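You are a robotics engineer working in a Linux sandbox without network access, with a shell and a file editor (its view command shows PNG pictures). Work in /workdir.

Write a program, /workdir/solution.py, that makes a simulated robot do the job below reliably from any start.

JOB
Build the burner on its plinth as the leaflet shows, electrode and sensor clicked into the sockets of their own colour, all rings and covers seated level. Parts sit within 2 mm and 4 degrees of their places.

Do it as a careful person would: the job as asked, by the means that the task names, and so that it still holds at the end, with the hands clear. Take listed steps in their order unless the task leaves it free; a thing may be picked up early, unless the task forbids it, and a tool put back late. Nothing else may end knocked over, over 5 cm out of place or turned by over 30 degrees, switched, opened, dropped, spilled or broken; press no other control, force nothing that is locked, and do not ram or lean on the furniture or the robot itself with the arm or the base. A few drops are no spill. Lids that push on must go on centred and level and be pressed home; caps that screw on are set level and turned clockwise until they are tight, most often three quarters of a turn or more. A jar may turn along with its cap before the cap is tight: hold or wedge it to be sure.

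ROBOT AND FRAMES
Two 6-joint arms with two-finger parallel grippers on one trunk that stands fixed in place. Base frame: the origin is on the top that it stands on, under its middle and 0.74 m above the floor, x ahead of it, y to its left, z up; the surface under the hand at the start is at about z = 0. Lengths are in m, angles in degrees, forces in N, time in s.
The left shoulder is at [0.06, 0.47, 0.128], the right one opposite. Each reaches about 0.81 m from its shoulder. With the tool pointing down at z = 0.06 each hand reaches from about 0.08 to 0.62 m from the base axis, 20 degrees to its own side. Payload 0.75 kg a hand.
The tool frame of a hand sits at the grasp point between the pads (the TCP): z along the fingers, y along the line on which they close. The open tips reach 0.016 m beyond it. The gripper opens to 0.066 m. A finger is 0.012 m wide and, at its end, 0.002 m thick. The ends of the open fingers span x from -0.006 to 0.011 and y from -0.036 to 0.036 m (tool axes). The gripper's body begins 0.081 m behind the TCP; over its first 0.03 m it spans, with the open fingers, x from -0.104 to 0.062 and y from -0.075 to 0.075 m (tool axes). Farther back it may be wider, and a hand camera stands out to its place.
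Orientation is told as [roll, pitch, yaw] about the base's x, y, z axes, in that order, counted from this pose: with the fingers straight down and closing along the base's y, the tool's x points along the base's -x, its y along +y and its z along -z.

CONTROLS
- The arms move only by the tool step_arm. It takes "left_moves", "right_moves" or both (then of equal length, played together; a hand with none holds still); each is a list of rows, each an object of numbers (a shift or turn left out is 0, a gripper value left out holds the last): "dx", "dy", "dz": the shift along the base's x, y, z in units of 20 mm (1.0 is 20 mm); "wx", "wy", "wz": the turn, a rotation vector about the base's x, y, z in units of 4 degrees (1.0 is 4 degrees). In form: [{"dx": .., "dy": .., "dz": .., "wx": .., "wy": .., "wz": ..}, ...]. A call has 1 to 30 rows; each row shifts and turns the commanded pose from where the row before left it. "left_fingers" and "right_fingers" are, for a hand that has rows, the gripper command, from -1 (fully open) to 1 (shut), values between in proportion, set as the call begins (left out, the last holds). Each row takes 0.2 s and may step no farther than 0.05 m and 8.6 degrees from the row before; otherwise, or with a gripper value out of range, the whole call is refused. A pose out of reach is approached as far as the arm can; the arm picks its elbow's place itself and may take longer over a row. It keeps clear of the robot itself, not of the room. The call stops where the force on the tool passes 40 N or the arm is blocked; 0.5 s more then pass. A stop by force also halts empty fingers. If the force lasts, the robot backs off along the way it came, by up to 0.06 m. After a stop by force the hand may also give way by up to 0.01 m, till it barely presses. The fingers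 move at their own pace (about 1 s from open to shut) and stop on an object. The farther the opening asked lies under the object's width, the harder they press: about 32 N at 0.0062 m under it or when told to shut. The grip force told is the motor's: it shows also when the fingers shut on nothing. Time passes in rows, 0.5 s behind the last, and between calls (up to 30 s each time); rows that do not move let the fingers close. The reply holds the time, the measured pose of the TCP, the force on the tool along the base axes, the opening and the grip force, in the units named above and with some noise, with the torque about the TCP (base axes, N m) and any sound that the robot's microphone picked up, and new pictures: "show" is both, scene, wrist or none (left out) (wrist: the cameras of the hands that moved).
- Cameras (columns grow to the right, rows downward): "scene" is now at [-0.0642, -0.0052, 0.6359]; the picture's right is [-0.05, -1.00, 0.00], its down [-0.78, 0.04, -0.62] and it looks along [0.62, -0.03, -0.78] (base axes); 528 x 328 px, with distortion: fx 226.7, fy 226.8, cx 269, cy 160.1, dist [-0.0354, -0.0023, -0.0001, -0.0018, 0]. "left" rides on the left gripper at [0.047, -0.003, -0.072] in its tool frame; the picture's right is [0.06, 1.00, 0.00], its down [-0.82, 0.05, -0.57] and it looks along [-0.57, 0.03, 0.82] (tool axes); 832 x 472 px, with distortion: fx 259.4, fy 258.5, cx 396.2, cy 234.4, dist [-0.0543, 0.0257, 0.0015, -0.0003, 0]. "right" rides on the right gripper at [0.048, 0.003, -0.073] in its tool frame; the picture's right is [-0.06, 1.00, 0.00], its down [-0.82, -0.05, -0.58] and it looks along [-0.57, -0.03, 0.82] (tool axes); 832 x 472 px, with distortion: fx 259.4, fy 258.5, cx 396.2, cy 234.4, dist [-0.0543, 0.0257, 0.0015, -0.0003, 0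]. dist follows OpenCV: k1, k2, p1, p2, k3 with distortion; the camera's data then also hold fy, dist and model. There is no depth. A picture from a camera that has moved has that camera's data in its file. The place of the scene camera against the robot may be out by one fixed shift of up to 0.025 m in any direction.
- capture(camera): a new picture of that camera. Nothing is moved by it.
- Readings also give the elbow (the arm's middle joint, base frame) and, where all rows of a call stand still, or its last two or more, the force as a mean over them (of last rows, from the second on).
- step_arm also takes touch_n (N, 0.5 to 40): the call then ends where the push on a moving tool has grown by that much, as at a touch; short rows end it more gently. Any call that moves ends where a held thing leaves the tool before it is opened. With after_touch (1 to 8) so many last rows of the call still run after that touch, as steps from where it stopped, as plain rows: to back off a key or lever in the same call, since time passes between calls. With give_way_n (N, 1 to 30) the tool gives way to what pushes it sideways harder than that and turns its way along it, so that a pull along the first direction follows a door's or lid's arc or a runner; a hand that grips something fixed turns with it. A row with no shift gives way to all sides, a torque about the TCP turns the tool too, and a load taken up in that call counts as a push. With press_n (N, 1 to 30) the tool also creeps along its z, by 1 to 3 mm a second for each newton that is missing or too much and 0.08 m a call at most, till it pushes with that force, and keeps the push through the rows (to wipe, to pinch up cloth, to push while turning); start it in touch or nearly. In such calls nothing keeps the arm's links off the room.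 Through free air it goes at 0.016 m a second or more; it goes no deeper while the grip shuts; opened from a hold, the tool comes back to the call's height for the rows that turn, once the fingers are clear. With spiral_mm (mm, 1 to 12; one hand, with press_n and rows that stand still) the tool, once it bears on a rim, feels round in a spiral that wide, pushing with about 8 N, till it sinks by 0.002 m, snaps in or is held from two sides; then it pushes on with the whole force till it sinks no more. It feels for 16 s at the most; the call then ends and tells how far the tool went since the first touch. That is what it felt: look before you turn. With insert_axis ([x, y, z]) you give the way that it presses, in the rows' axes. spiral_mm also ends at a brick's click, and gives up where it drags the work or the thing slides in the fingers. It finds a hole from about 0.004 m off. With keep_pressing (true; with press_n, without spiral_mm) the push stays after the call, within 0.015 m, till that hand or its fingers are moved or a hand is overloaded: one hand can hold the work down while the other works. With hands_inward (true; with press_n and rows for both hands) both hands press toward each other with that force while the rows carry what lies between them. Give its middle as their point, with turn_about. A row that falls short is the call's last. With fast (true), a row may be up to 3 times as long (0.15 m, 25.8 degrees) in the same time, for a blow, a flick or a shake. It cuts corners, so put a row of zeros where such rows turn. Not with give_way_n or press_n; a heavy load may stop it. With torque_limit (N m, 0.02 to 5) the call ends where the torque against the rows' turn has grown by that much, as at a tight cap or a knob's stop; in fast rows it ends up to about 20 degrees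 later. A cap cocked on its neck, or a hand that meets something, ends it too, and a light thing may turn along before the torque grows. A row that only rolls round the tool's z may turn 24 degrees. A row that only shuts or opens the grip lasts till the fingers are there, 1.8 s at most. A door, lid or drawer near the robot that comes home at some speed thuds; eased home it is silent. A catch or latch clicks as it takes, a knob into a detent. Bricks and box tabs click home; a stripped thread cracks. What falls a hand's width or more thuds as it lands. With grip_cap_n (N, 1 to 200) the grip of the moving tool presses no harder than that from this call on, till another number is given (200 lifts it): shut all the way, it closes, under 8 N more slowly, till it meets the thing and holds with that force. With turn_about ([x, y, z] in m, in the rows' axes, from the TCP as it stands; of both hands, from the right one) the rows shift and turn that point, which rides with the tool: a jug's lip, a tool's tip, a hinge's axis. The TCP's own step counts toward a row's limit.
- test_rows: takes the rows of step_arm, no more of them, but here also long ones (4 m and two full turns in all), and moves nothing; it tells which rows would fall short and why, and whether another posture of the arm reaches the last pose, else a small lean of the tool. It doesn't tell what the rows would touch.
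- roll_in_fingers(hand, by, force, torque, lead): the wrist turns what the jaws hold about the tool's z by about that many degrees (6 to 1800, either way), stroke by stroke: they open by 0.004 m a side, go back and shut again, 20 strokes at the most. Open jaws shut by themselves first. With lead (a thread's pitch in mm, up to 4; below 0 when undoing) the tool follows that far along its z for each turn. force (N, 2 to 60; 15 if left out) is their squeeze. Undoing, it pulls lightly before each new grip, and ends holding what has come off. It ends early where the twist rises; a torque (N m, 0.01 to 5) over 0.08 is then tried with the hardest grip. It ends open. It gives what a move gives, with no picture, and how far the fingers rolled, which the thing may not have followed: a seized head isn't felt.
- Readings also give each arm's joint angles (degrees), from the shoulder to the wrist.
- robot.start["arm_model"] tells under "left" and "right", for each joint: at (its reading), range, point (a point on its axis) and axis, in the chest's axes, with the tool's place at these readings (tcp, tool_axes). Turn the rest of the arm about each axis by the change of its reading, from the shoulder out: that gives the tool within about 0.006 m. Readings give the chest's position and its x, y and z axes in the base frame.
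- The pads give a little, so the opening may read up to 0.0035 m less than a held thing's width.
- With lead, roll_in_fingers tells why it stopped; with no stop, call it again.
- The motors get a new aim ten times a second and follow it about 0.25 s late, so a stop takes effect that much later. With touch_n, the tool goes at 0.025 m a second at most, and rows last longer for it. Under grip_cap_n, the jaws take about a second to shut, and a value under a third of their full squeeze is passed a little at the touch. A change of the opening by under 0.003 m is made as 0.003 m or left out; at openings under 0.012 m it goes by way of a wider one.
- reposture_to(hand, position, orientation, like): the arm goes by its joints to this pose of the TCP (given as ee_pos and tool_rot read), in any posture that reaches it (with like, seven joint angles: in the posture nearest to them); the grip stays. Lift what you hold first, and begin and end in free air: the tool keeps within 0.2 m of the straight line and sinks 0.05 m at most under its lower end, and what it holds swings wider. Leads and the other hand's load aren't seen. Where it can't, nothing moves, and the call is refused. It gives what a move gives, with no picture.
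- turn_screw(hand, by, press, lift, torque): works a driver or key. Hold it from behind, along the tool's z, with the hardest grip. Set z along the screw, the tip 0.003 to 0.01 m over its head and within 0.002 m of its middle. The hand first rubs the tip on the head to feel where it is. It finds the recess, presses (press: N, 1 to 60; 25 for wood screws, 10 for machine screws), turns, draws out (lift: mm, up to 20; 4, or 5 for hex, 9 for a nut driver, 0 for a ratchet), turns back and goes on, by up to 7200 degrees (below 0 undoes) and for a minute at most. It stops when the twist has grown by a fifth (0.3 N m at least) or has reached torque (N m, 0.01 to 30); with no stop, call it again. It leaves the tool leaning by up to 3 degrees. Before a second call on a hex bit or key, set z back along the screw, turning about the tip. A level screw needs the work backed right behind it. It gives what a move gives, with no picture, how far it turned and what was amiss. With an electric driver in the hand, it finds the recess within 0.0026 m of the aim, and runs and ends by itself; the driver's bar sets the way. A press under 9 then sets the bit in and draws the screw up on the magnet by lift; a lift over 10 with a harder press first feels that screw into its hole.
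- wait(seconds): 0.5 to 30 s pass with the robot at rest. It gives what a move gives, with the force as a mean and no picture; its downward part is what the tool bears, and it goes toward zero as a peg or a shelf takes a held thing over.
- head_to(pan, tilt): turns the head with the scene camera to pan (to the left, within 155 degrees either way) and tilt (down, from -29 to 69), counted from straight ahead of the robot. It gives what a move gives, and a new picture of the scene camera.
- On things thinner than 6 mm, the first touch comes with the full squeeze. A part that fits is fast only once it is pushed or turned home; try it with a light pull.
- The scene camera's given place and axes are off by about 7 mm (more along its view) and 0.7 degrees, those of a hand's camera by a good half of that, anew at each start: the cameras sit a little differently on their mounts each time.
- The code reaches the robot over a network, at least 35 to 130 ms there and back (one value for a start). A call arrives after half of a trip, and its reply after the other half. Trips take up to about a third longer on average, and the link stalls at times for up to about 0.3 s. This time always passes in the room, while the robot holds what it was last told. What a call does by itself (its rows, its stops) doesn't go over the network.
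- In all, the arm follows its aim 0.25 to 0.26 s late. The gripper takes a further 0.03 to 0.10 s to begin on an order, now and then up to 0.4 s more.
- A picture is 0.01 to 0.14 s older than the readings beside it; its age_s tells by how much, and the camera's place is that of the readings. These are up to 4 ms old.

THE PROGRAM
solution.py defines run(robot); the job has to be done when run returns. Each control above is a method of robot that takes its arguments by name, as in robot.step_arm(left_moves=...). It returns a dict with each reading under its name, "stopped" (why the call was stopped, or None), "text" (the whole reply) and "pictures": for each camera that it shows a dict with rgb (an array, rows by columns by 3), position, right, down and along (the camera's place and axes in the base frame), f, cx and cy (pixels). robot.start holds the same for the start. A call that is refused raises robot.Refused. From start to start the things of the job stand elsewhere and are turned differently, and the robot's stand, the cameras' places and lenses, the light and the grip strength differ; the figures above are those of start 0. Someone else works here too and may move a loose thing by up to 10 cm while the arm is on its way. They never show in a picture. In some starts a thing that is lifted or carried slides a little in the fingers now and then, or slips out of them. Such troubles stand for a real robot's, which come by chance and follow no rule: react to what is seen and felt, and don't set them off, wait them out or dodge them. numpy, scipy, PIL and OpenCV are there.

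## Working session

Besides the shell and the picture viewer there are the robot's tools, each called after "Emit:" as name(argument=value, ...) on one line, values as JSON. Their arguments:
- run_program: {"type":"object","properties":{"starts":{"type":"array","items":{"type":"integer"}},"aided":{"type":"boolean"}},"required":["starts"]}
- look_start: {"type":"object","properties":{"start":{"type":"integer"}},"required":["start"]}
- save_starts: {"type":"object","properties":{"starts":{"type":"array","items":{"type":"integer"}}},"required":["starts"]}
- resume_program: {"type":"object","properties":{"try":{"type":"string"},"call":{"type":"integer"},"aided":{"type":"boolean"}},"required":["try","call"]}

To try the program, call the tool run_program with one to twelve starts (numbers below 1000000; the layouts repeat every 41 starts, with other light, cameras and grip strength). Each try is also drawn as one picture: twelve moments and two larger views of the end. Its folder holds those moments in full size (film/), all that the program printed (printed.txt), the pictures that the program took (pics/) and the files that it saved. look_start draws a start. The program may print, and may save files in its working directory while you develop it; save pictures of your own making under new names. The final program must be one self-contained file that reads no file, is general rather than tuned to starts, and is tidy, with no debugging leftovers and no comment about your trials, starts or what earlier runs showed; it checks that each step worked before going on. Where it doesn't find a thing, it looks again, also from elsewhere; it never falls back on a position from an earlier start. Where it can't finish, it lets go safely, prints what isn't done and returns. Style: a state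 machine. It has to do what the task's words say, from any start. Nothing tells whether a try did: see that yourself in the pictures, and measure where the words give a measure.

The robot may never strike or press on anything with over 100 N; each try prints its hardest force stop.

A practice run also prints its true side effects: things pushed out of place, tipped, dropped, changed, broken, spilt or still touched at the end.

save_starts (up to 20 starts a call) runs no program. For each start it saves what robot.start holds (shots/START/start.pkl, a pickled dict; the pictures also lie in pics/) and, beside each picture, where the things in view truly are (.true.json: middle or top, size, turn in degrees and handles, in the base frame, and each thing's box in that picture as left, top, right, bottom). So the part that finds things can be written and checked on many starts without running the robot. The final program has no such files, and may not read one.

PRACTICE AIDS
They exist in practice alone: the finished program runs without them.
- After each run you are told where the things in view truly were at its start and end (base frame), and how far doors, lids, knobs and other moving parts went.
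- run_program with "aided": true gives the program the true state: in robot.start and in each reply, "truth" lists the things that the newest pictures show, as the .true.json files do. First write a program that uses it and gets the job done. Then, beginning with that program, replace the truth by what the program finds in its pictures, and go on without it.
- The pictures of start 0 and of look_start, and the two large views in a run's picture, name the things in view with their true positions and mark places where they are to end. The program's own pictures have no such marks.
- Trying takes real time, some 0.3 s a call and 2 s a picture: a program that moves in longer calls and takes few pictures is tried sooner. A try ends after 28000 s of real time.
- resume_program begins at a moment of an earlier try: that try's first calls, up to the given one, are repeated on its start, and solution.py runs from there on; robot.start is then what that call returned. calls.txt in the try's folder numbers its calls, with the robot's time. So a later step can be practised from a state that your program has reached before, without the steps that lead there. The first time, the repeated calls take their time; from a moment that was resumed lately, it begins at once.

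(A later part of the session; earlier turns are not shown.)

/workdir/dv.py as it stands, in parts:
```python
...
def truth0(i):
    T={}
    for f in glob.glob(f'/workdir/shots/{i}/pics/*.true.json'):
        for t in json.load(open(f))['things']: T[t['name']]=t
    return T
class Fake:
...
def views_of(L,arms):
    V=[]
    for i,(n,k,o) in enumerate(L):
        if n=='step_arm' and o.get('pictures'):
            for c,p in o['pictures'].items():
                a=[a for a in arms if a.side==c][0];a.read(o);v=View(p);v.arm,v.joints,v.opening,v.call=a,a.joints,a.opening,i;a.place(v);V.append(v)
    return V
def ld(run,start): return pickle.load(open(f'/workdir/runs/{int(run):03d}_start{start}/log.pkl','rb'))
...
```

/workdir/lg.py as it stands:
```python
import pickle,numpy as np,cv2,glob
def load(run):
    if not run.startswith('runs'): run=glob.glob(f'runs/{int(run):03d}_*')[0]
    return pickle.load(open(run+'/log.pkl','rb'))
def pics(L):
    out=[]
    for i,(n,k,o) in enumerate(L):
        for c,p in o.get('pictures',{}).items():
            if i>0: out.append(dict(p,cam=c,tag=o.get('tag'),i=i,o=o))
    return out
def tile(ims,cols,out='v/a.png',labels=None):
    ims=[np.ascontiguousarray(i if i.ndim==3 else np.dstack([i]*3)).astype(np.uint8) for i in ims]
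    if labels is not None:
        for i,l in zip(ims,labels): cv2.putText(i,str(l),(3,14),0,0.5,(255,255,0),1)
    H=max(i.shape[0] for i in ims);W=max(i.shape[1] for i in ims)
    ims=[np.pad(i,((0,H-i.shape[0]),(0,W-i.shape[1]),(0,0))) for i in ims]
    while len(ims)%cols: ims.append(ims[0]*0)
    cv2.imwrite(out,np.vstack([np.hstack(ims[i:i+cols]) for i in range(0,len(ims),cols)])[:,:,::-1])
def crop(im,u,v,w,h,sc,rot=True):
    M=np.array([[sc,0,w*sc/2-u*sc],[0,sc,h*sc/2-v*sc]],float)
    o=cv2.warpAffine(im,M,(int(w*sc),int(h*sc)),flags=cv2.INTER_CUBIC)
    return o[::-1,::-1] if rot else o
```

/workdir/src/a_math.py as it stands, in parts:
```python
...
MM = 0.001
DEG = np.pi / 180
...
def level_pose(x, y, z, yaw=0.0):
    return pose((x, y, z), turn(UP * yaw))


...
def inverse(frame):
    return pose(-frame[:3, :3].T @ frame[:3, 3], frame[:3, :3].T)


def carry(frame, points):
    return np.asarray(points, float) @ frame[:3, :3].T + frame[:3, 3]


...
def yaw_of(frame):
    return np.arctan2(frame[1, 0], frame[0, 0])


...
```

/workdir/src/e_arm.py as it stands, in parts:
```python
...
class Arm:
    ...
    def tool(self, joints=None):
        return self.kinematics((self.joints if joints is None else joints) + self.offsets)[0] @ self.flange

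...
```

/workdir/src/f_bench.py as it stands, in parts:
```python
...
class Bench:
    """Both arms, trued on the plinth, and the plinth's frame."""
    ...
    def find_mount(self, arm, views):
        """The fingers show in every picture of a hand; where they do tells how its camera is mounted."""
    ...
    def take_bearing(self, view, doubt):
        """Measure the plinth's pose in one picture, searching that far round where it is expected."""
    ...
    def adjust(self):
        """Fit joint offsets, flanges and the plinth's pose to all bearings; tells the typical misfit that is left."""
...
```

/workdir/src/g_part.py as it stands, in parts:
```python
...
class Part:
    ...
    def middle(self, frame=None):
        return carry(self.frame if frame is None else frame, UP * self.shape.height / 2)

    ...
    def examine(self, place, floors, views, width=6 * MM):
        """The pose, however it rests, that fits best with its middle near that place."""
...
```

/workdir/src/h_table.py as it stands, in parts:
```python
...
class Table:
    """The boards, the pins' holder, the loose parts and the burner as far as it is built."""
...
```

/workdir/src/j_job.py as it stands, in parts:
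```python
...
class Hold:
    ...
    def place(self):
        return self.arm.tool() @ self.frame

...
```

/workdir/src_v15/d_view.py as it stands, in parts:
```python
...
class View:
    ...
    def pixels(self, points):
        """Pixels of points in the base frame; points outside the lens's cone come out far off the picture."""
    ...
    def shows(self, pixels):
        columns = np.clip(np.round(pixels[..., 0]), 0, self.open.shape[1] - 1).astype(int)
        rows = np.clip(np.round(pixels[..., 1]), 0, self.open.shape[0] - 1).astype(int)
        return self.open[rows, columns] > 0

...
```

```bash
cd /workdir && cat > t17.py <<'E'
# replay calibrations, dump bearings and survey sightings
from dv import *
import builtins
class Replay:
    def __init__(s,L): s.L=L;s.start=L[0][2]
NM={'spoked head':'spoked burner head','brass ring':'brass flame ring','black ring':'black cover ring','brass crown':'small brass crown','black cover':'small black cover'}
for spec in sys.argv[1:]:
    run,st=map(int,spec.split(':'));L=ld(run,st)[:75];b=Bench(Fake(L));V=views_of(L,b.arms);T=truth0(st)
    pl=T['burner plinth'];cal=[v for v in V if v.frame[2,3]<.34 and abs(v.frame[1,3]-pl['centre'][1])<.2 and v.call<44]
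    sv=[v for v in V if v.call>max(c.call for c in cal) and v.joints is not None and v.arm.tool(v.joints)[2,3]>.22]
    b.plinth=level_pose(*pl['centre'][:2],0,0)
    for a in b.arms:
        own=[v for v in cal if v.arm is a];b.find_mount(a,own)
        for grp,doubt in ((own[:2],.06),(own[2:],.025)):
            b.views+=grp
            for v in grp: b.take_bearing(v,doubt)
            m=b.adjust()
    B=[(v.arm.side,v.joints,inverse(c)@s,np.kron(np.eye(2),c[:3,:3].T),w) for v,(c,s,w) in b.bearings.items()]
    # sightings of parts in single survey views (camera frame)
    S=[];tb=Table(b)
    for v in sv: v.arm.place(v)
    for p in tb.parts[3:]:
        tr=T.get(NM[p.name])
        if tr is None: continue
        for v in sv:
            c=np.array(tr['centre']);px=v.pixels(c)
            if not v.shows(px) or np.linalg.norm(px-v.middle)>260: continue
            seen=p.examine(c,[0,.012] if c[2]<.016 or tr['tilt']>3 else [.012],[v],18*MM)
            if seen.match>.42: S.append((v.arm.side,v.joints,p.name,c,carry(inverse(v.frame),p.middle(seen.frame))))
    print(spec,len(B),len(S),round(m/MM,2),np.round((b.plinth[:2,3]-pl['centre'][:2])/MM,1),pl.get('turn'),round(yaw_of(b.plinth)/DEG,1),flush=True)
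    st0=dict(L[0][2]);pickle.dump((st0,B,S,[a.mount for a in b.arms],pl),open(f'cal/b{st}.pkl','wb'))
E
python3 -c "
from dv import *
print(truth0(6)['burner plinth'])"; (python3 t17.py 18:0 18:6 18:14 18:34 14:2 > o1.txt 2>&1 &) ; python3 t17.py 14:16 14:17 14:18 14:20 14:23; sleep 15; cat o1.txt
```

```text
{'name': 'burner plinth', 'centre': [0.303, -0.061, 0.023], 'size': [0.2, 0.2, 0.045], 'yaw': -91.0, 'tilt': 0, 'foot_top_z': [0.0, 0.045], 'box': [-927, -513, -87, 36]}
14:16 10 5 0.2 [ 3.  -0.1] None 0.6
14:17 9 5 0.2 [8.4 0.5] None 7.1
14:18 10 6 0.2 [ 1.8 -0.5] None -0.3
14:20 10 5 0.28 [-3.2  0.1] None 6.7
14:23 9 6 0.23 [-1.9 -0.5] None -1.6
18:0 12 15 0.34 [-0.6  5.8] None -0.5
18:6 12 12 0.22 [15.6 -3.4] None -2.4
18:14 11 10 0.28 [ 1.4 -1.4] None 0.0
18:34 12 14 0.25 [1.1 1.9] None 0.8
Traceback (most recent call last):
  File "/workdir/t17.py", line 13, in <module>
    own=[v for v in cal if v.arm is a];b.find_mount(a,own)
                                       ~~~~~~~~~~~~^^^^^^^
  File "/workdir/src/f_bench.py", line 95, in find_mount
    shape = finger_shape(views[0].opening)
                         ~~~~~^^^
IndexError: list index out of range
```

```bash
cd /workdir && ls && wc -l src/*.py && cat build.py && cat src/a_math.py
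```

```text
an1.py
an2.py
an3.py
an4.py
an5.py
an6.py
an7.py
an8.py
an9.py
armx.py
ba.py
base.py
build.py
c_parts_old.py
cal
cal35.pkl
dv.py
ed.py
ex1.py
ex10.py
ex11.py
ex12.py
ex2.py
ex3.py
ex4.py
ex5.py
ex6.py
ex7.py
ex8.py
ex9.py
fing.pkl
g_c.py
g_f.py
g_f2.py
g_p.py
g_pl.py
g_pl2.py
geo.py
harness.py
kin.py
lg.py
mont.py
nt.sh
o1.txt
o2.txt
pics
pl.pkl
pl2.pkl
plot.py
runs
sh.py
shots
solution.py
src
src_v15
start0
survey.py
t1.py
t10.py
t11.py
t12.py
t13.py
t14.py
t15.py
t16.py
t17.py
t2.py
t3.py
t4.py
t5.py
t6.py
t7.py
t8.py
t9.py
tile.py
v
   89 src/a_math.py
   91 src/b_shape.py
   58 src/c_parts.py
  246 src/d_view.py
  265 src/e_arm.py
  167 src/f_bench.py
   80 src/g_part.py
  134 src/h_table.py
   94 src/i_plan.py
  360 src/j_job.py
 1584 total
# build.py dev [extra.py] [run call] | final
import sys,glob,re
src=''.join(open(f).read() for f in sorted(glob.glob('/workdir/src/*.py')))
if sys.argv[1]=='final':
    src=''.join(l for l in src.splitlines(True) if not l.strip().startswith('trace'))
    assert 'trace' not in src
else:
    a=sys.argv[2:]
    if a and a[0].endswith('.py'): src+='\n'+open(a.pop(0)).read()
    src+='\nRESUME = %r\n'%((glob.glob(f'/workdir/runs/{a[0]}*')[0]+'/log.pkl',int(a[1])) if a else None,)
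    src+=open('/workdir/harness.py').read()
compile(src,'solution.py','exec');open('/workdir/solution.py','w').write(src);print(len(src.splitlines()),'lines')
import copy
import functools
import itertools
import re

import cv2
import numpy as np
from scipy.linalg import eigh
from scipy.optimize import least_squares
from scipy.spatial.transform import Rotation

MM = 0.001
DEG = np.pi / 180
UP = np.array([0.0, 0.0, 1.0])
FINGERS_DOWN = np.diag([-1.0, 1.0, -1.0])


# ---------------------------------------------------------------- rigid motions

def turn(vector):
    return cv2.Rodrigues(np.asarray(vector, float))[0]


def turn_vector(matrix):
    return Rotation.from_matrix(matrix).as_rotvec()


def pose(place=(0, 0, 0), axes=None):
    result = np.eye(4)
    result[:3, 3] = place
    if axes is not None:
        result[:3, :3] = axes
    return result


def level_pose(x, y, z, yaw=0.0):
    return pose((x, y, z), turn(UP * yaw))


def hand_pose(place, yaw, pitch=0.0):
    return pose(place, turn(UP * yaw) @ turn([0, pitch, 0]) @ FINGERS_DOWN)


def inverse(frame):
    return pose(-frame[:3, :3].T @ frame[:3, 3], frame[:3, :3].T)


def carry(frame, points):
    return np.asarray(points, float) @ frame[:3, :3].T + frame[:3, 3]


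def nudged(frame, step):
    """The frame shifted by step[:3] and turned about its origin by step[3:], both in the outer axes."""
    return pose(frame[:3, 3] + step[:3], turn(step[3:]) @ frame[:3, :3])


def shifted(frame, shift):
    return pose(frame[:3, 3] + shift, frame[:3, :3])


def gap(goal, frame):
    """The step for which nudged(frame, step) is the goal; also for stacks of frames."""
    turned = turn_vector(goal[..., :3, :3] @ np.swapaxes(frame[..., :3, :3], -1, -2))
    return np.concatenate([goal[..., :3, 3] - frame[..., :3, 3], turned], -1)


def cross_matrix(v):
    return np.array([[0, -v[2], v[1]], [v[2], 0, -v[0]], [-v[1], v[0], 0.0]])


def wrap(angle):
    return (angle + np.pi) % (2 * np.pi) - np.pi


def yaw_of(frame):
    return np.arctan2(frame[1, 0], frame[0, 0])


def tilt_of(frame):
    return np.arccos(np.clip(frame[2, 2], -1, 1))


def unit(v):
    return v / (np.linalg.norm(v, axis=-1, keepdims=True) + 1e-12)


def squared_up(columns):
    return Rotation.from_matrix(np.array(columns, float).T).as_matrix()
```

```bash
cd /workdir && cat src/e_arm.py
```

```text
# ---------------------------------------------------------------- the arms

class Trouble(Exception):
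    """A step did not work out."""


class Arm:
    """One arm with its gripper and camera. Poses are true ones, as far as offsets, flange and mount are known.

    The joints are soft and sticky: each stays put while its aim is within PLAY of it. A quick step from
    HOOK away ends within SCATTER of the same place each time. STIFFNESS is in N m per radian.
    """

    JOINTS = [0, 1, 3, 4, 5, 6]
    SHOULDER = np.eye(6)[1]
    PLAY = np.array([0.2, 1.2, 0.35, 0.2, 0.2, 0.2]) * DEG
    HOOK = np.array([0.7, 0, 1.5, 1, 1, 1]) * DEG
    SCATTER = np.array([0.08, 0, 0.15, 0.1, 0.1, 0.15]) * DEG
    STIFFNESS = np.array([230.0, 230.0, 450.0, 130.0, 130.0, 130.0])
    LOWEST = np.array([-160, -95, 18, -120, 25, -165]) * DEG
    HIGHEST = np.array([160, 66, 165, 120, 122, 165]) * DEG

    def __init__(self, robot, side):
        self.robot, self.side = robot, side
        self.sign = 1 if side == 'left' else -1
        model, chest = robot.start['arm_model'][side], np.array(robot.start['chest position'])
        self.model_joints = np.array(model['at'])[self.JOINTS] * DEG
        self.model_tool = pose(np.array(model['tcp']) + chest, squared_up(model['tool_axes']))
        self.pivots = np.array(model['point'])[self.JOINTS] + chest
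        self.axes = unit(np.array(model['axis'])[self.JOINTS])
        self.offsets, self.flange = np.zeros(6), np.eye(4)
        self.latched = False
        self.read(robot.start)
        self.nominal_mount = inverse(self.reading) @ View(robot.start['pictures'][side]).frame
        self.mount = self.nominal_mount
        self.aim = self.joints
        self.command = pose(self.reading[:3, 3], FINGERS_DOWN)
        self.sag = gap(self.reading, self.command)

    def kinematics(self, joints):
        """The tool's frame as the motors tell it, and its Jacobian, for one or many sets of joint angles."""
        frame = np.broadcast_to(np.eye(4), joints.shape[:-1] + (4, 4))
        axes, pivots = [], []
        for axis, pivot, angle in zip(self.axes, self.pivots, np.moveaxis(joints - self.model_joints, -1, 0)):
            axes.append(frame[..., :3, :3] @ axis)
            pivots.append(frame[..., :3, :3] @ pivot + frame[..., :3, 3])
            twist = pose(np.cross(pivot, axis), cross_matrix(axis)) - np.diag([0, 0, 0, 1])
            angle = angle[..., None, None]
            frame = frame @ (np.eye(4) + np.sin(angle) * twist + (1 - np.cos(angle)) * (twist @ twist))
        frame = frame @ self.model_tool
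        axes, levers = np.stack(axes, -2), frame[..., None, :3, 3] - np.stack(pivots, -2)
        return frame, np.swapaxes(np.concatenate([np.cross(axes, levers), axes], -1), -1, -2)

    def tool(self, joints=None):
        return self.kinematics((self.joints if joints is None else joints) + self.offsets)[0] @ self.flange

    def heading(self, places):
        return np.arctan2(places[..., 1] - self.pivots[0, 1], places[..., 0] - self.pivots[0, 0])

    def solve(self, goals, seeds=None):
        """Joint angles for one or many tool poses, and by how much they keep inside the limits (below 0: no way)."""
        goals = np.asarray(goals) @ inverse(self.flange)
        joints = seeds
        if seeds is None:
            heading = self.heading(goals[..., :3, 3])
            joints = np.zeros(heading.shape + (6,)) + np.array([0, 15, 75, 0, 80, 0]) * DEG
            joints[..., 0] = heading * self.axes[0, 2]
            roll = wrap(heading - np.arctan2(-goals[..., 0, 1], goals[..., 1, 1]))
            joints[..., 5] = roll * self.axes[0, 2]
        for _ in range(20):
            frames, jacobians = self.kinematics(joints + self.offsets)
            errors = gap(goals, frames)
            reached = np.abs(errors).max(-1) < 1e-5
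            if reached.all():
                break
            transposed = np.swapaxes(jacobians, -1, -2)
            steps = np.linalg.solve(transposed @ jacobians + 1e-6 * np.eye(6), transposed @ errors[..., None])[..., 0]
            joints = joints + steps / np.maximum(1, np.abs(steps).max(-1, keepdims=True) / 0.3)
        joints = wrap(joints)
        return joints, np.where(reached, np.minimum(joints - self.LOWEST, self.HIGHEST - joints).min(-1), -1.0)

    def read(self, reply):
        """Take in a reply; the joint angles are refined by the tool's pose, which is told more finely."""
        turned = Rotation.from_euler('xyz', reply[self.side + '_tool_rot'], degrees=True).as_matrix()
        self.reading = pose(reply[self.side + '_ee_pos'], turned @ FINGERS_DOWN)
        self.opening = reply[self.side + '_opening']
        self.force = np.array(reply[self.side + '_contact_force'])
        for sound in re.findall(r'snap|pop', ' '.join(re.findall(r'heard:.*', reply.get('text', '')))):
            self.latched = sound == 'snap'
        trace('heard', re.findall(r'heard:.*', reply.get('text', ''))) if 'heard' in reply.get('text', '') else None
        joints = np.array(reply[self.side + '_joint angles'])[self.JOINTS] * DEG
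        frame, jacobian = self.kinematics(joints)
        weights = np.array([10.0] * 3 + [1.0] * 3)
        self.joints = joints + np.linalg.lstsq(np.vstack([jacobian * weights[:, None], np.eye(6)]),
                                               np.r_[gap(self.reading, frame) * weights, np.zeros(6)], rcond=None)[0]

    def rows_to(self, aims, split=True):
        """The rows that take the joints' aim through the given ones, and the command that they end on."""
        rows, command = [], self.command
        for frame in self.kinematics(np.array(aims))[0]:
            step = gap(nudged(frame, -self.sag), command)
            command = nudged(command, step)
            count = int(max(np.linalg.norm(step[:3]) / 0.049, np.linalg.norm(step[3:]) / (8.4 * DEG))) * split + 1
            row = np.r_[step[:3] / 0.02, step[3:] / (4 * DEG)] / count
            rows += [dict(zip(('dx', 'dy', 'dz', 'wx', 'wy', 'wz'), row.tolist()))] * count
        return rows, command

    def send(self, aims, in_touch=False, **options):
        """Play the aims. In free air, what the joints then lag behind by more than their play is put down to sag."""
        rows, command = self.rows_to(aims)
        for first in range(0, len(rows), 30):
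            last = first + 30 >= len(rows)
            reply = self.robot.step_arm(**{self.side + '_moves': rows[first:first + 30]}, **(options if last else {}))
            self.read(reply)
            if reply['stopped'] or 'out of reach' in reply['text']:
                trace('!!', reply['stopped'], [line[:200] for line in reply['text'].split('\n') if 'reach' in line])
                self.command, self.aim = self.reading, self.joints + np.linalg.solve(self.kinematics(self.joints)[1], self.sag)
                if in_touch:
                    return reply
                raise Trouble('the arm was stopped on its way')
        self.command, self.aim = command, np.array(aims[-1])
        if not in_touch:
            self.aim = self.joints + np.clip(self.aim - self.joints, -self.PLAY, self.PLAY)
            self.sag = gap(self.kinematics(self.aim)[0], self.command)
        return reply

    def led(self, path):
        """Aims that run ahead of a path of joint angles by the joints' play."""
        steps = np.diff(np.vstack([self.joints, path]), axis=0)
        return path + self.PLAY * np.clip(steps / (0.1 * DEG), -1, 1)

    def line_to(self, goal, start, stride):
        """Joint angles along the straight line from the start's joint angles to a tool pose."""
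        origin = self.tool(start)
        way = gap(goal, origin)
        count = int(max(np.linalg.norm(way[:3]) / stride, np.linalg.norm(way[3:]) / (5 * DEG))) + 1
        frames = [nudged(origin, way * (i + 1) / count) for i in range(count)]
        return self.solve(frames, np.tile(start, (count, 1)))[0]

    def arc_to(self, goal, start):
        """Joint angles that swing from the start's to a tool pose, with the tool in a flat arch."""
        end, origin = self.solve(goal)[0], self.tool(start)
        distance = np.linalg.norm(goal[:3, 3] - origin[:3, 3])
        count = int(max(distance / 0.03, np.abs(end - start).max() / (7 * DEG))) + 3
        shares = (1 - np.cos(np.pi * np.arange(1, count + 1) / count)) / 2
        path = start + np.outer(shares, end - start)
        frames = self.tool(path)
        arch = min(0.1 * distance, 0.02) * np.sin(np.pi * shares)
        frames[:, 2, 3] = origin[2, 3] + shares * (goal[2, 3] - origin[2, 3]) + arch
        arched, margins = self.solve(frames, path)
        return np.where(margins[:, None] > 0, arched, path)

    def glide(self, goal, stride=0.012, **options):
        return self.send(self.led(self.line_to(goal, self.joints, stride)), **options)

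    def swing(self, goal, **options):
        reply = self.send(self.led(self.arc_to(goal, self.joints)), **options)
        trace('swing', self.side, fmt(gap(goal, self.tool())), 'q', np.round(self.joints / DEG))
        return reply

    def allows(self, *goals):
        """Whether the robot finds the way through these poses in reach and clear of itself."""
        path = self.arc_to(goals[0], self.joints)
        for goal in goals[1:]:
            path = np.vstack([path, self.line_to(goal, path[-1], 0.03)])
        rows = self.rows_to(path[::-(len(path) // 30 + 1)][::-1], split=False)[0]
        text = self.robot.test_rows(**{self.side + '_moves': rows})['text']
        trace('allows', text) if 'fall short' in text else None
        return 'fall short' not in text

    def dipped(self, carried, height):
        """The joint angles at which the shoulder alone brings a frame that rides with the tool to that height."""
        joints = self.joints
        for _ in range(4):
            place = (self.tool(joints) @ carried)[:3, 3]
            joints = joints + self.SHOULDER * (place[2] - height) / np.linalg.norm(place[:2] - self.pivots[0, :2])
        return joints

    def dip(self, carried, height):
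        """Go on down by the shoulder alone, so that the other joints stay exactly as they are."""
        way = self.dipped(carried, height) - self.joints
        count = int(abs(way[1]) / (0.25 * DEG)) + 1
        self.send([self.aim + way * (i + 1) / count for i in range(count)], in_touch=True)

    def rise(self, height):
        """Go up by about that much by the shoulder alone."""
        start = np.where(self.SHOULDER, self.joints - self.PLAY, self.aim)
        way = self.dipped(np.eye(4), self.tool()[2, 3] + height) - self.joints
        self.send([start + way * share for share in np.linspace(0, 1, 5)], in_touch=True)

    def steer(self, goal, carried, across=0.45 * MM, angle=DEG, tries=12):
        """Hovering, set the other joints so that a dip takes a frame that rides with the tool through the goal."""
        weights = 1 / np.array([across] * 3 + [angle, angle, 2 * angle])
        upward = np.where(self.kinematics(self.joints)[1][2] < 0, -1, 1)
        leads, uses = -upward * self.PLAY, np.zeros(6)
        trace_history = []
        for _ in range(tries):
            joints = self.dipped(carried, goal[2, 3])
            tool = self.tool(joints)
            error = gap(goal, tool @ carried) * weights
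            trace_history.append((round(float(np.linalg.norm(error[:3])), 1), round(float(np.linalg.norm(error[3:])), 1)))
            if max(np.linalg.norm(error[:3]), np.linalg.norm(error[3:])) < 1:
                break
            jacobian = self.kinematics(joints + self.offsets)[1]
            jacobian[:3] -= cross_matrix(tool[:3, :3] @ carried[:3, 3]) @ jacobian[3:]
            step = self.sparing_step(jacobian * weights[:, None], error)
            used, target = step * self.HOOK != 0, self.joints + step
            back, end = (np.where(used, target + lead, self.aim) for lead in (upward * self.HOOK, leads))
            self.send([back, back, end], in_touch=True)
            trace_history.append(''.join(map(str, np.flatnonzero(used))))
            uses += used
            leads += used * (target - self.joints) / uses.clip(1, 2.5)
        trace('steer', *trace_history, fmt(error / weights))

    def sparing_step(self, jacobian, error):
        """The joint step that leaves the least error, counting the scatter of each joint that is moved."""
        scatter = 0.5 * (jacobian ** 2).sum(0) * self.SCATTER ** 2
        choices = []
        for used in np.array(list(itertools.product((True, False), repeat=6))):
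            if used[1] and used.sum() > 1:
                step, columns = np.zeros(6), jacobian[:, used]
                step[used] = np.linalg.solve(columns.T @ columns + np.eye(used.sum()) * 0.02 / DEG ** 2, columns.T @ error)
                choices.append((((error - jacobian @ step) ** 2).sum() + scatter[used].sum(), step))
        return min(choices, key=lambda choice: choice[0])[1]

    def press(self, force):
        """Aim the soft joints further on, so that the tool bears down harder by that force."""
        way = self.kinematics(self.joints)[1][:3].T @ (-force * UP) / self.STIFFNESS
        self.send([self.aim + way / 2, self.aim + way], in_touch=True)

    def feel_in(self, force):
        """Let the robot feel round for a hole under the tool and press into it."""
        self.send([self.aim] * 2, in_touch=True, press_n=force, spiral_mm=3, insert_axis=[0, 0, -1])

    def relax(self):
        self.send([(self.aim + self.joints) / 2, self.joints], in_touch=True)

    def fingers(self, width):
        return {self.side + '_fingers': float(np.clip(1 - 2 * width / WIDEST, -1, 1))}

    def grip(self, width):
        self.send([self.aim], in_touch=True, **self.fingers(width))
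        trace('grip', width, self.opening)

    def look(self):
        reply = self.send([self.aim], in_touch=True, show='wrist')
        view = View(reply['pictures'][self.side])
        view.arm, view.joints, view.opening = self, self.joints, self.opening
        self.place(view)
        trace_view(view)
        return view

    def place(self, view):
        """Give a picture of this hand its true camera frame, and mask the fingers in it."""
        view.frame = self.mount
        fingers = []
        for corners, outward in zip(finger_corners(view.opening), (1, -1)):
            pixels = view.pixels(corners * MM)
            edge = view.middle[0] + 1500 * outward
            fingers.append([(edge, pixels[0, 1] - 25), pixels[0] + (60 * outward, -5), *pixels,
                            4 * pixels[4] - 3 * pixels[3], (edge, 2000)])
        view.mask(fingers)
        view.frame = self.tool(view.joints) @ self.mount
```

```bash
cd /workdir && cat src/j_job.py
```

```text
# ---------------------------------------------------------------- the job

class Hold:
    """A part in a hand: its frame in the tool's, as last measured, and as it was taken or has slid since."""

    def __init__(self, arm, part, grip):
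        self.arm, self.part, self.taken_from = arm, part, part.frame
        pad = pose(PAD)
        miss = gap(inverse(arm.tool()) @ part.frame @ grip @ pad, pad)
        not_centred_by_fingers = miss * (1, 0, 1, 0, 1, 0)
        self.frame = self.gripped = nudged(pad, not_centred_by_fingers) @ inverse(grip @ pad)

    def holds(self):
        return -4 * MM < self.arm.opening - self.part.width < 3 * MM

    def check(self):
        if not self.holds():
            raise Trouble('it is not between the fingers')

    def place(self):
        return self.arm.tool() @ self.frame

    def tool_for(self, frame):
        return frame @ inverse(self.frame)

    def measure(self, view):
        """Measure how it sits in the fingers; it may have slid down, swivelled between them or tipped."""
        self.check()
        views, shape = [view.seen_from(self.arm.tool(view.joints))], self.part.shape
        spread, down = [0.6 * MM] * 3 + [2 * DEG] * 3, -UP @ self.arm.tool()[:3, :3]
        tips = np.arange(-8, 9, 2) if self.part.grip_point[1] else [0]
        turns = [(np.cross((0, 1, 0), down) * tip + (0, swivel, 0)) * DEG for tip in tips for swivel in range(-15, 16, 3)]
        frames = np.array([pose(PAD + down * slide * MM, turn(turned)) @ pose(-PAD) @ self.gripped
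                           for turned in turns for slide in np.arange(-3, 10.1, 1)])
        seen, slid = fit(shape, self.gripped, views, spread), best_fit(shape, frames, views, spread)
        trace('hold', round(seen.match, 2), seen.count, fmt(gap(seen.frame, self.gripped)), 'slid', round(slid.match, 2), fmt(gap(slid.frame, self.gripped)))
        if slid.match > seen.match + 0.08:
            seen, self.gripped = slid, slid.frame
        self.frame = seen.frame
        trace_draw(views, shape, seen.frame)


class Job:
    """The state machine: each state is a method that returns the next one, or raises Trouble."""

    MOST_SETBACKS = 8

    def __init__(self, robot):
        self.robot = robot
        self.bench = Bench(robot)
        self.table = Table(self.bench)
        self.calibrated = False
        self.part = self.arm = self.hold = None
        self.plinth = self.seat = None
        self.setbacks = 0

    def run(self):
        state = self.calibrate
        while state:
            trace('==', state.__name__, self.part and self.part.name)
            try:
                state = state()
            except (Trouble, self.robot.Refused) as trouble:
                trace('TROUBLE', trouble)
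                print(f'{self.part.name if self.part else "setting up"}: {trouble}')
                self.setbacks += 1
                if state in (self.give_up, self.finish):
                    state = self.finish if state == self.give_up else None
                elif self.setbacks > self.MOST_SETBACKS:
                    state = self.give_up
                else:
                    state = self.survey if self.calibrated else self.calibrate
        missing = [part.name for part in self.table.parts if not part.placed]
        print('Not done: ' + ', '.join(missing) if missing else 'The burner is built.')

    # ---- finding things

    def calibrate(self):
        self.bench.calibrate()
        self.table.assign_sockets()
        self.calibrated = True
        return self.survey

    def survey(self):
        """Find the plinth and, unless a part is in hand, all that is still loose."""
        bench, table = self.bench, self.table
        if self.hold and not self.hold.holds():
            self.hold = None
        views = []
        for arm in sorted(bench.arms, key=lambda arm: arm is not self.arm):
            bench.park(arm)
        for arm in bench.arms:
            if not (self.hold and arm is self.arm):
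                views += bench.survey(arm, 0.03 * (self.setbacks % 3 - (self.setbacks > 0)))
        table.find_plinth(views)
        if self.hold:
            return self.bring
        table.find_fixtures(views)
        table.search_all(views)
        return self.choose

    def choose(self):
        self.part = next((part for part in self.table.parts if not part.placed), None)
        if self.part is None:
            return self.finish
        if self.part.frame is None:
            self.part.not_at.clear()
            raise Trouble('it was not found')
        return self.inspect

    def inspect(self):
        """Measure from close by how the part lies."""
        part, table = self.part, self.table
        place = part.middle()
        part.not_at.append(place)
        self.arm = plan_grasps(table, part)[0][0]
        views = table.cluttered(self.bench.look_round(self.arm, place))
        seen = part.examine(place, table.floors(part, place), views, 9 * MM)
        trace('inspect', round(seen.match, 2), seen.tint, (part.middle(seen.frame) - place) / MM, seen.frame[:3, 3], round(tilt_of(seen.frame) / DEG, 1))
        trace_draw(views, part.shape, seen.frame)
        if seen.match < 0.25:
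            raise Trouble('it is not where it was seen')
        part.frame = seen.frame
        part.not_at.pop()
        return self.grasp

    # ---- taking a part

    def backed_off(self, tool):
        """The tool's pose drawn back till the fingers are clear of the part."""
        part = self.part
        return tool @ pose(-UP * (part.shape.height - part.grip_point[2] + 14 * MM))

    def pick_grasp(self):
        """The best grasp that the robot can get to, trying one arm before the other."""
        plans = plan_grasps(self.table, self.part)
        for arm in sorted(self.bench.arms, key=lambda arm: arm is not plans[0][0]):
            for _, grip, opening in [plan for plan in plans if plan[0] is arm][:25]:
                self.bench.make_way(arm)
                goal = self.part.frame @ grip
                if arm.allows(shifted(self.backed_off(goal), UP * 0.04), self.backed_off(goal), goal):
                    return arm, grip, opening
        raise Trouble('it is out of reach')

    def grasp(self):
        part = self.part
        arm, grip, opening = self.pick_grasp()
        self.arm = arm
        above = self.backed_off(part.frame @ grip)
        arm.swing(shifted(above, UP * 0.04), **arm.fingers(opening))
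        arm.glide(shifted(above, UP * 0.012))
        arm.glide(above, 4 * MM)
        views = self.table.cluttered([arm.look()])
        seen = part.confirm(part.frame, views, [1.5 * MM, 1.5 * MM, 0.5 * MM] + [DEG] * 3)
        trace('last look', round(seen.match, 2), seen.tint, fmt(gap(seen.frame, part.frame)))
        trace_draw(views, part.shape, seen.frame)
        if seen.match < 0.22:
            raise Trouble('it was moved')
        part.frame = seen.frame
        self.reach_round(part.frame @ grip)
        hold = Hold(arm, part, grip)
        arm.latched = False
        arm.grip(0)
        if not hold.holds():
            arm.grip(opening)
            arm.glide(above)
            hold.check()
        self.hold = hold
        return self.lift

    def reach_round(self, goal):
        """Bring the open fingers down round the part; if they end too far off, draw back and aim anew."""
        arm, miss = self.arm, np.zeros(3)
        for _ in range(4):
            arm.glide(self.backed_off(shifted(goal, miss)), 6 * MM)
            arm.steer(self.backed_off(shifted(goal, miss)), np.eye(4), MM, 1.5 * DEG, 5)
            arm.glide(shifted(goal, miss + UP * 2 * MM), 5 * MM)
            for _ in range(3):
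                if arm.tool()[2, 3] > goal[2, 3] + 1.2 * MM:
                    arm.dip(np.eye(4), goal[2, 3])
            error = gap(goal, arm.tool())
            trace('reach', fmt(error))
            if np.linalg.norm(error[:2]) < 2 * MM and abs(error[2]) < 1.8 * MM:
                return
            miss = miss + 0.7 * error[:3].clip(-3 * MM, 3 * MM)
        arm.glide(self.backed_off(goal), 6 * MM)
        raise Trouble('the fingers do not get round it')

    def travel_height(self):
        return max(self.table.burner().height, 0.058) + 0.03

    def lift(self):
        arm = self.arm
        start = arm.tool()
        arm.glide(shifted(start, UP * 0.015), 4 * MM, in_touch=True)
        self.hold.check()
        arm.glide(shifted(start, UP * (self.travel_height() - self.part.frame[2, 3])))
        self.hold.measure(arm.look())
        return self.bring

    # ---- setting it in its place

    def target(self, height):
        """The part's pose straight over its seat, with its foot at that height."""
        return self.plinth @ shifted(self.seat, UP * (height - self.seat[2, 3]))

    def offset(self, frame):
        """A pose of the part against its seat, in the plinth's axes."""
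        return gap(inverse(self.plinth) @ frame, self.seat)

    def measure_plinth(self, views, place):
        """Measure the plinth in these pictures, in which the part is at that place."""
        views = [view.behind((self.part.shape, place)) for view in views]
        seen = best_fit(self.table.burner(), around(self.plinth, grid(4 * MM, MM)), views, [3 * MM, 3 * MM, MM] + [0.5 * DEG] * 3, 2)
        trace('plinth', round(seen.match, 2), seen.count, fmt(gap(seen.frame, self.plinth)))
        trace_draw(views, self.table.burner(), seen.frame, self.seat[:3, 3])
        if seen.match < 0.25:
            raise Trouble('the plinth was moved')
        self.plinth = seen.frame
        self.bench.plinth = level_pose(*seen.frame[:2, 3], 0, yaw_of(seen.frame))

    def look_at_both(self):
        view = self.arm.look()
        self.hold.measure(view)
        self.measure_plinth([view], self.hold.place())

    def bring(self):
        arm, part, hold = self.arm, self.part, self.hold
        self.bench.make_way(arm)
        self.plinth = self.bench.plinth
        for self.seat in plan_seats(self.table, part, arm, hold.frame)[:60:3]:
            above = hold.tool_for(self.target(self.travel_height()))
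            if arm.allows(above, hold.tool_for(self.target(part.seat[2]))):
                arm.swing(above)
                self.look_at_both()
                return self.align
        raise Trouble('its place is out of reach')

    def align(self):
        arm, part, hold = self.arm, self.part, self.hold
        for height in (18 * MM, 8 * MM):
            arm.glide(hold.tool_for(self.target(part.clear + height)), 6 * MM)
        self.look_at_both()
        for _ in range(3):
            arm.steer(self.target(part.entry), hold.frame)
            expected = self.offset(hold.place())
            self.look_at_both()
            if np.linalg.norm((self.offset(hold.place()) - expected)[:2]) < 0.5 * MM:
                break
        trace('aligned', fmt(self.offset(hold.place())))
        return self.insert

    def left_to_go(self):
        return self.offset(self.hold.place())[2]

    def insert(self):
        arm, part, hold = self.arm, self.part, self.hold
        home = self.target(part.seat[2] - 3 * MM)
        if part.entry - part.seat[2] > 12 * MM:
            arm.dip(hold.frame, self.target(part.entry - 4 * MM)[2, 3])
            trace('dipped', fmt(self.offset(hold.place())), arm.force)
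            arm.glide(hold.tool_for(home), 2 * MM, in_touch=True)
        else:
            arm.dip(hold.frame, home[2, 3])
        trace('inserted', fmt(self.offset(hold.place())), arm.force)
        for _ in range(2):
            if self.left_to_go() > MM:
                arm.press(3)
                trace('nudged', fmt(self.offset(hold.place())), arm.force)
        if part.shape is PIN:
            return self.click if self.left_to_go() < 4 * MM else self.withdraw
        self.look_at_both()
        offset = self.offset(hold.place())
        trace('in', fmt(offset))
        return self.release if offset[2] < 2.5 * MM and np.hypot(*offset[3:5]) < 3.5 * DEG else self.withdraw

    def click(self):
        """Press a pin harder and harder till its latch is heard."""
        arm = self.arm
        for _ in range(8):
            if arm.latched or arm.force[2] > 32:
                break
            arm.press(3.5)
            trace('pressed', fmt(self.offset(self.hold.place())), arm.force)
        if not arm.latched:
            arm.feel_in(16)
            trace('felt', fmt(self.offset(self.hold.place())), arm.force)
        return self.release if arm.latched else self.withdraw

    def withdraw(self):
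        """The part did not go home: lift it off for another try."""
        arm = self.arm
        arm.relax()
        arm.glide(shifted(arm.tool(), UP * (self.part.clear + 0.02 - self.hold.place()[2, 3])), 4 * MM, in_touch=True)
        self.setbacks += 1
        if self.setbacks > self.MOST_SETBACKS:
            raise Trouble('it does not go home')
        self.look_at_both()
        return self.align

    def let_go(self):
        arm = self.arm
        arm.relax()
        trace('relaxed', fmt(self.offset(self.hold.place())), arm.force)
        arm.grip(Room(self.table, self.part).openings(arm.tool()[None], self.part.width)[0][0])
        trace('let go', fmt(self.offset(self.hold.place())), arm.force)
        self.hold = None
        arm.rise(8 * MM)
        arm.glide(self.backed_off(arm.tool()), 6 * MM)

    def release(self):
        self.let_go()
        return self.verify

    def verify(self):
        """Measure where the part has come to sit; if that is not good enough, it is taken again."""
        part, seat = self.part, self.plinth @ self.seat
        views = self.bench.look_round(self.arm, part.middle(seat))
        self.measure_plinth(views, seat)
        views = [view.behind((self.table.burner(), self.plinth)) for view in views]
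        jolts = around(self.plinth @ self.seat, grid(3 * MM, 1.5 * MM, 3 * MM, 1.5 * MM), grid(6 * DEG, 3 * DEG))
        seen = part.confirm(best_fit(part.shape, jolts, views, [2 * MM] * 3 + [3 * DEG] * 3).frame, views, [MM] * 3 + [DEG] * 3, FINE)
        offset = self.offset(seen.frame)
        trace('verify', round(seen.match, 2), seen.tint, fmt(offset))
        trace_draw(views, part.shape, seen.frame)
        part.frame = seen.frame
        if part.shape is not PIN:
            if seen.match < 0.25:
                raise Trouble('it is not on its seat')
            if np.linalg.norm(offset[:3]) > 1.8 * MM or np.hypot(*offset[3:5]) > 2.5 * DEG:
                self.setbacks += 1
                if self.setbacks > self.MOST_SETBACKS:
                    raise Trouble('it does not sit well')
                return self.grasp
        part.placed, self.setbacks = True, 0
        return self.choose

    # ---- ending

    def give_up(self):
        """Put a part that is still in hand back where it was taken."""
        arm, hold = self.arm, self.hold
        if hold and hold.holds():
            self.bench.park(arm)
            for height in (self.travel_height(), 0.03, 0.015):
                arm.swing(hold.tool_for(shifted(hold.taken_from, UP * height)))
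            arm.steer(shifted(hold.taken_from, UP * 5 * MM), hold.frame)
            arm.dip(hold.frame, hold.taken_from[2, 3] - 2 * MM)
            self.let_go()
        return self.finish

    def finish(self):
        for arm in sorted(self.bench.arms, key=lambda arm: arm is not self.arm):
            self.bench.park(arm)


def run(robot):
    Job(robot).run()
```

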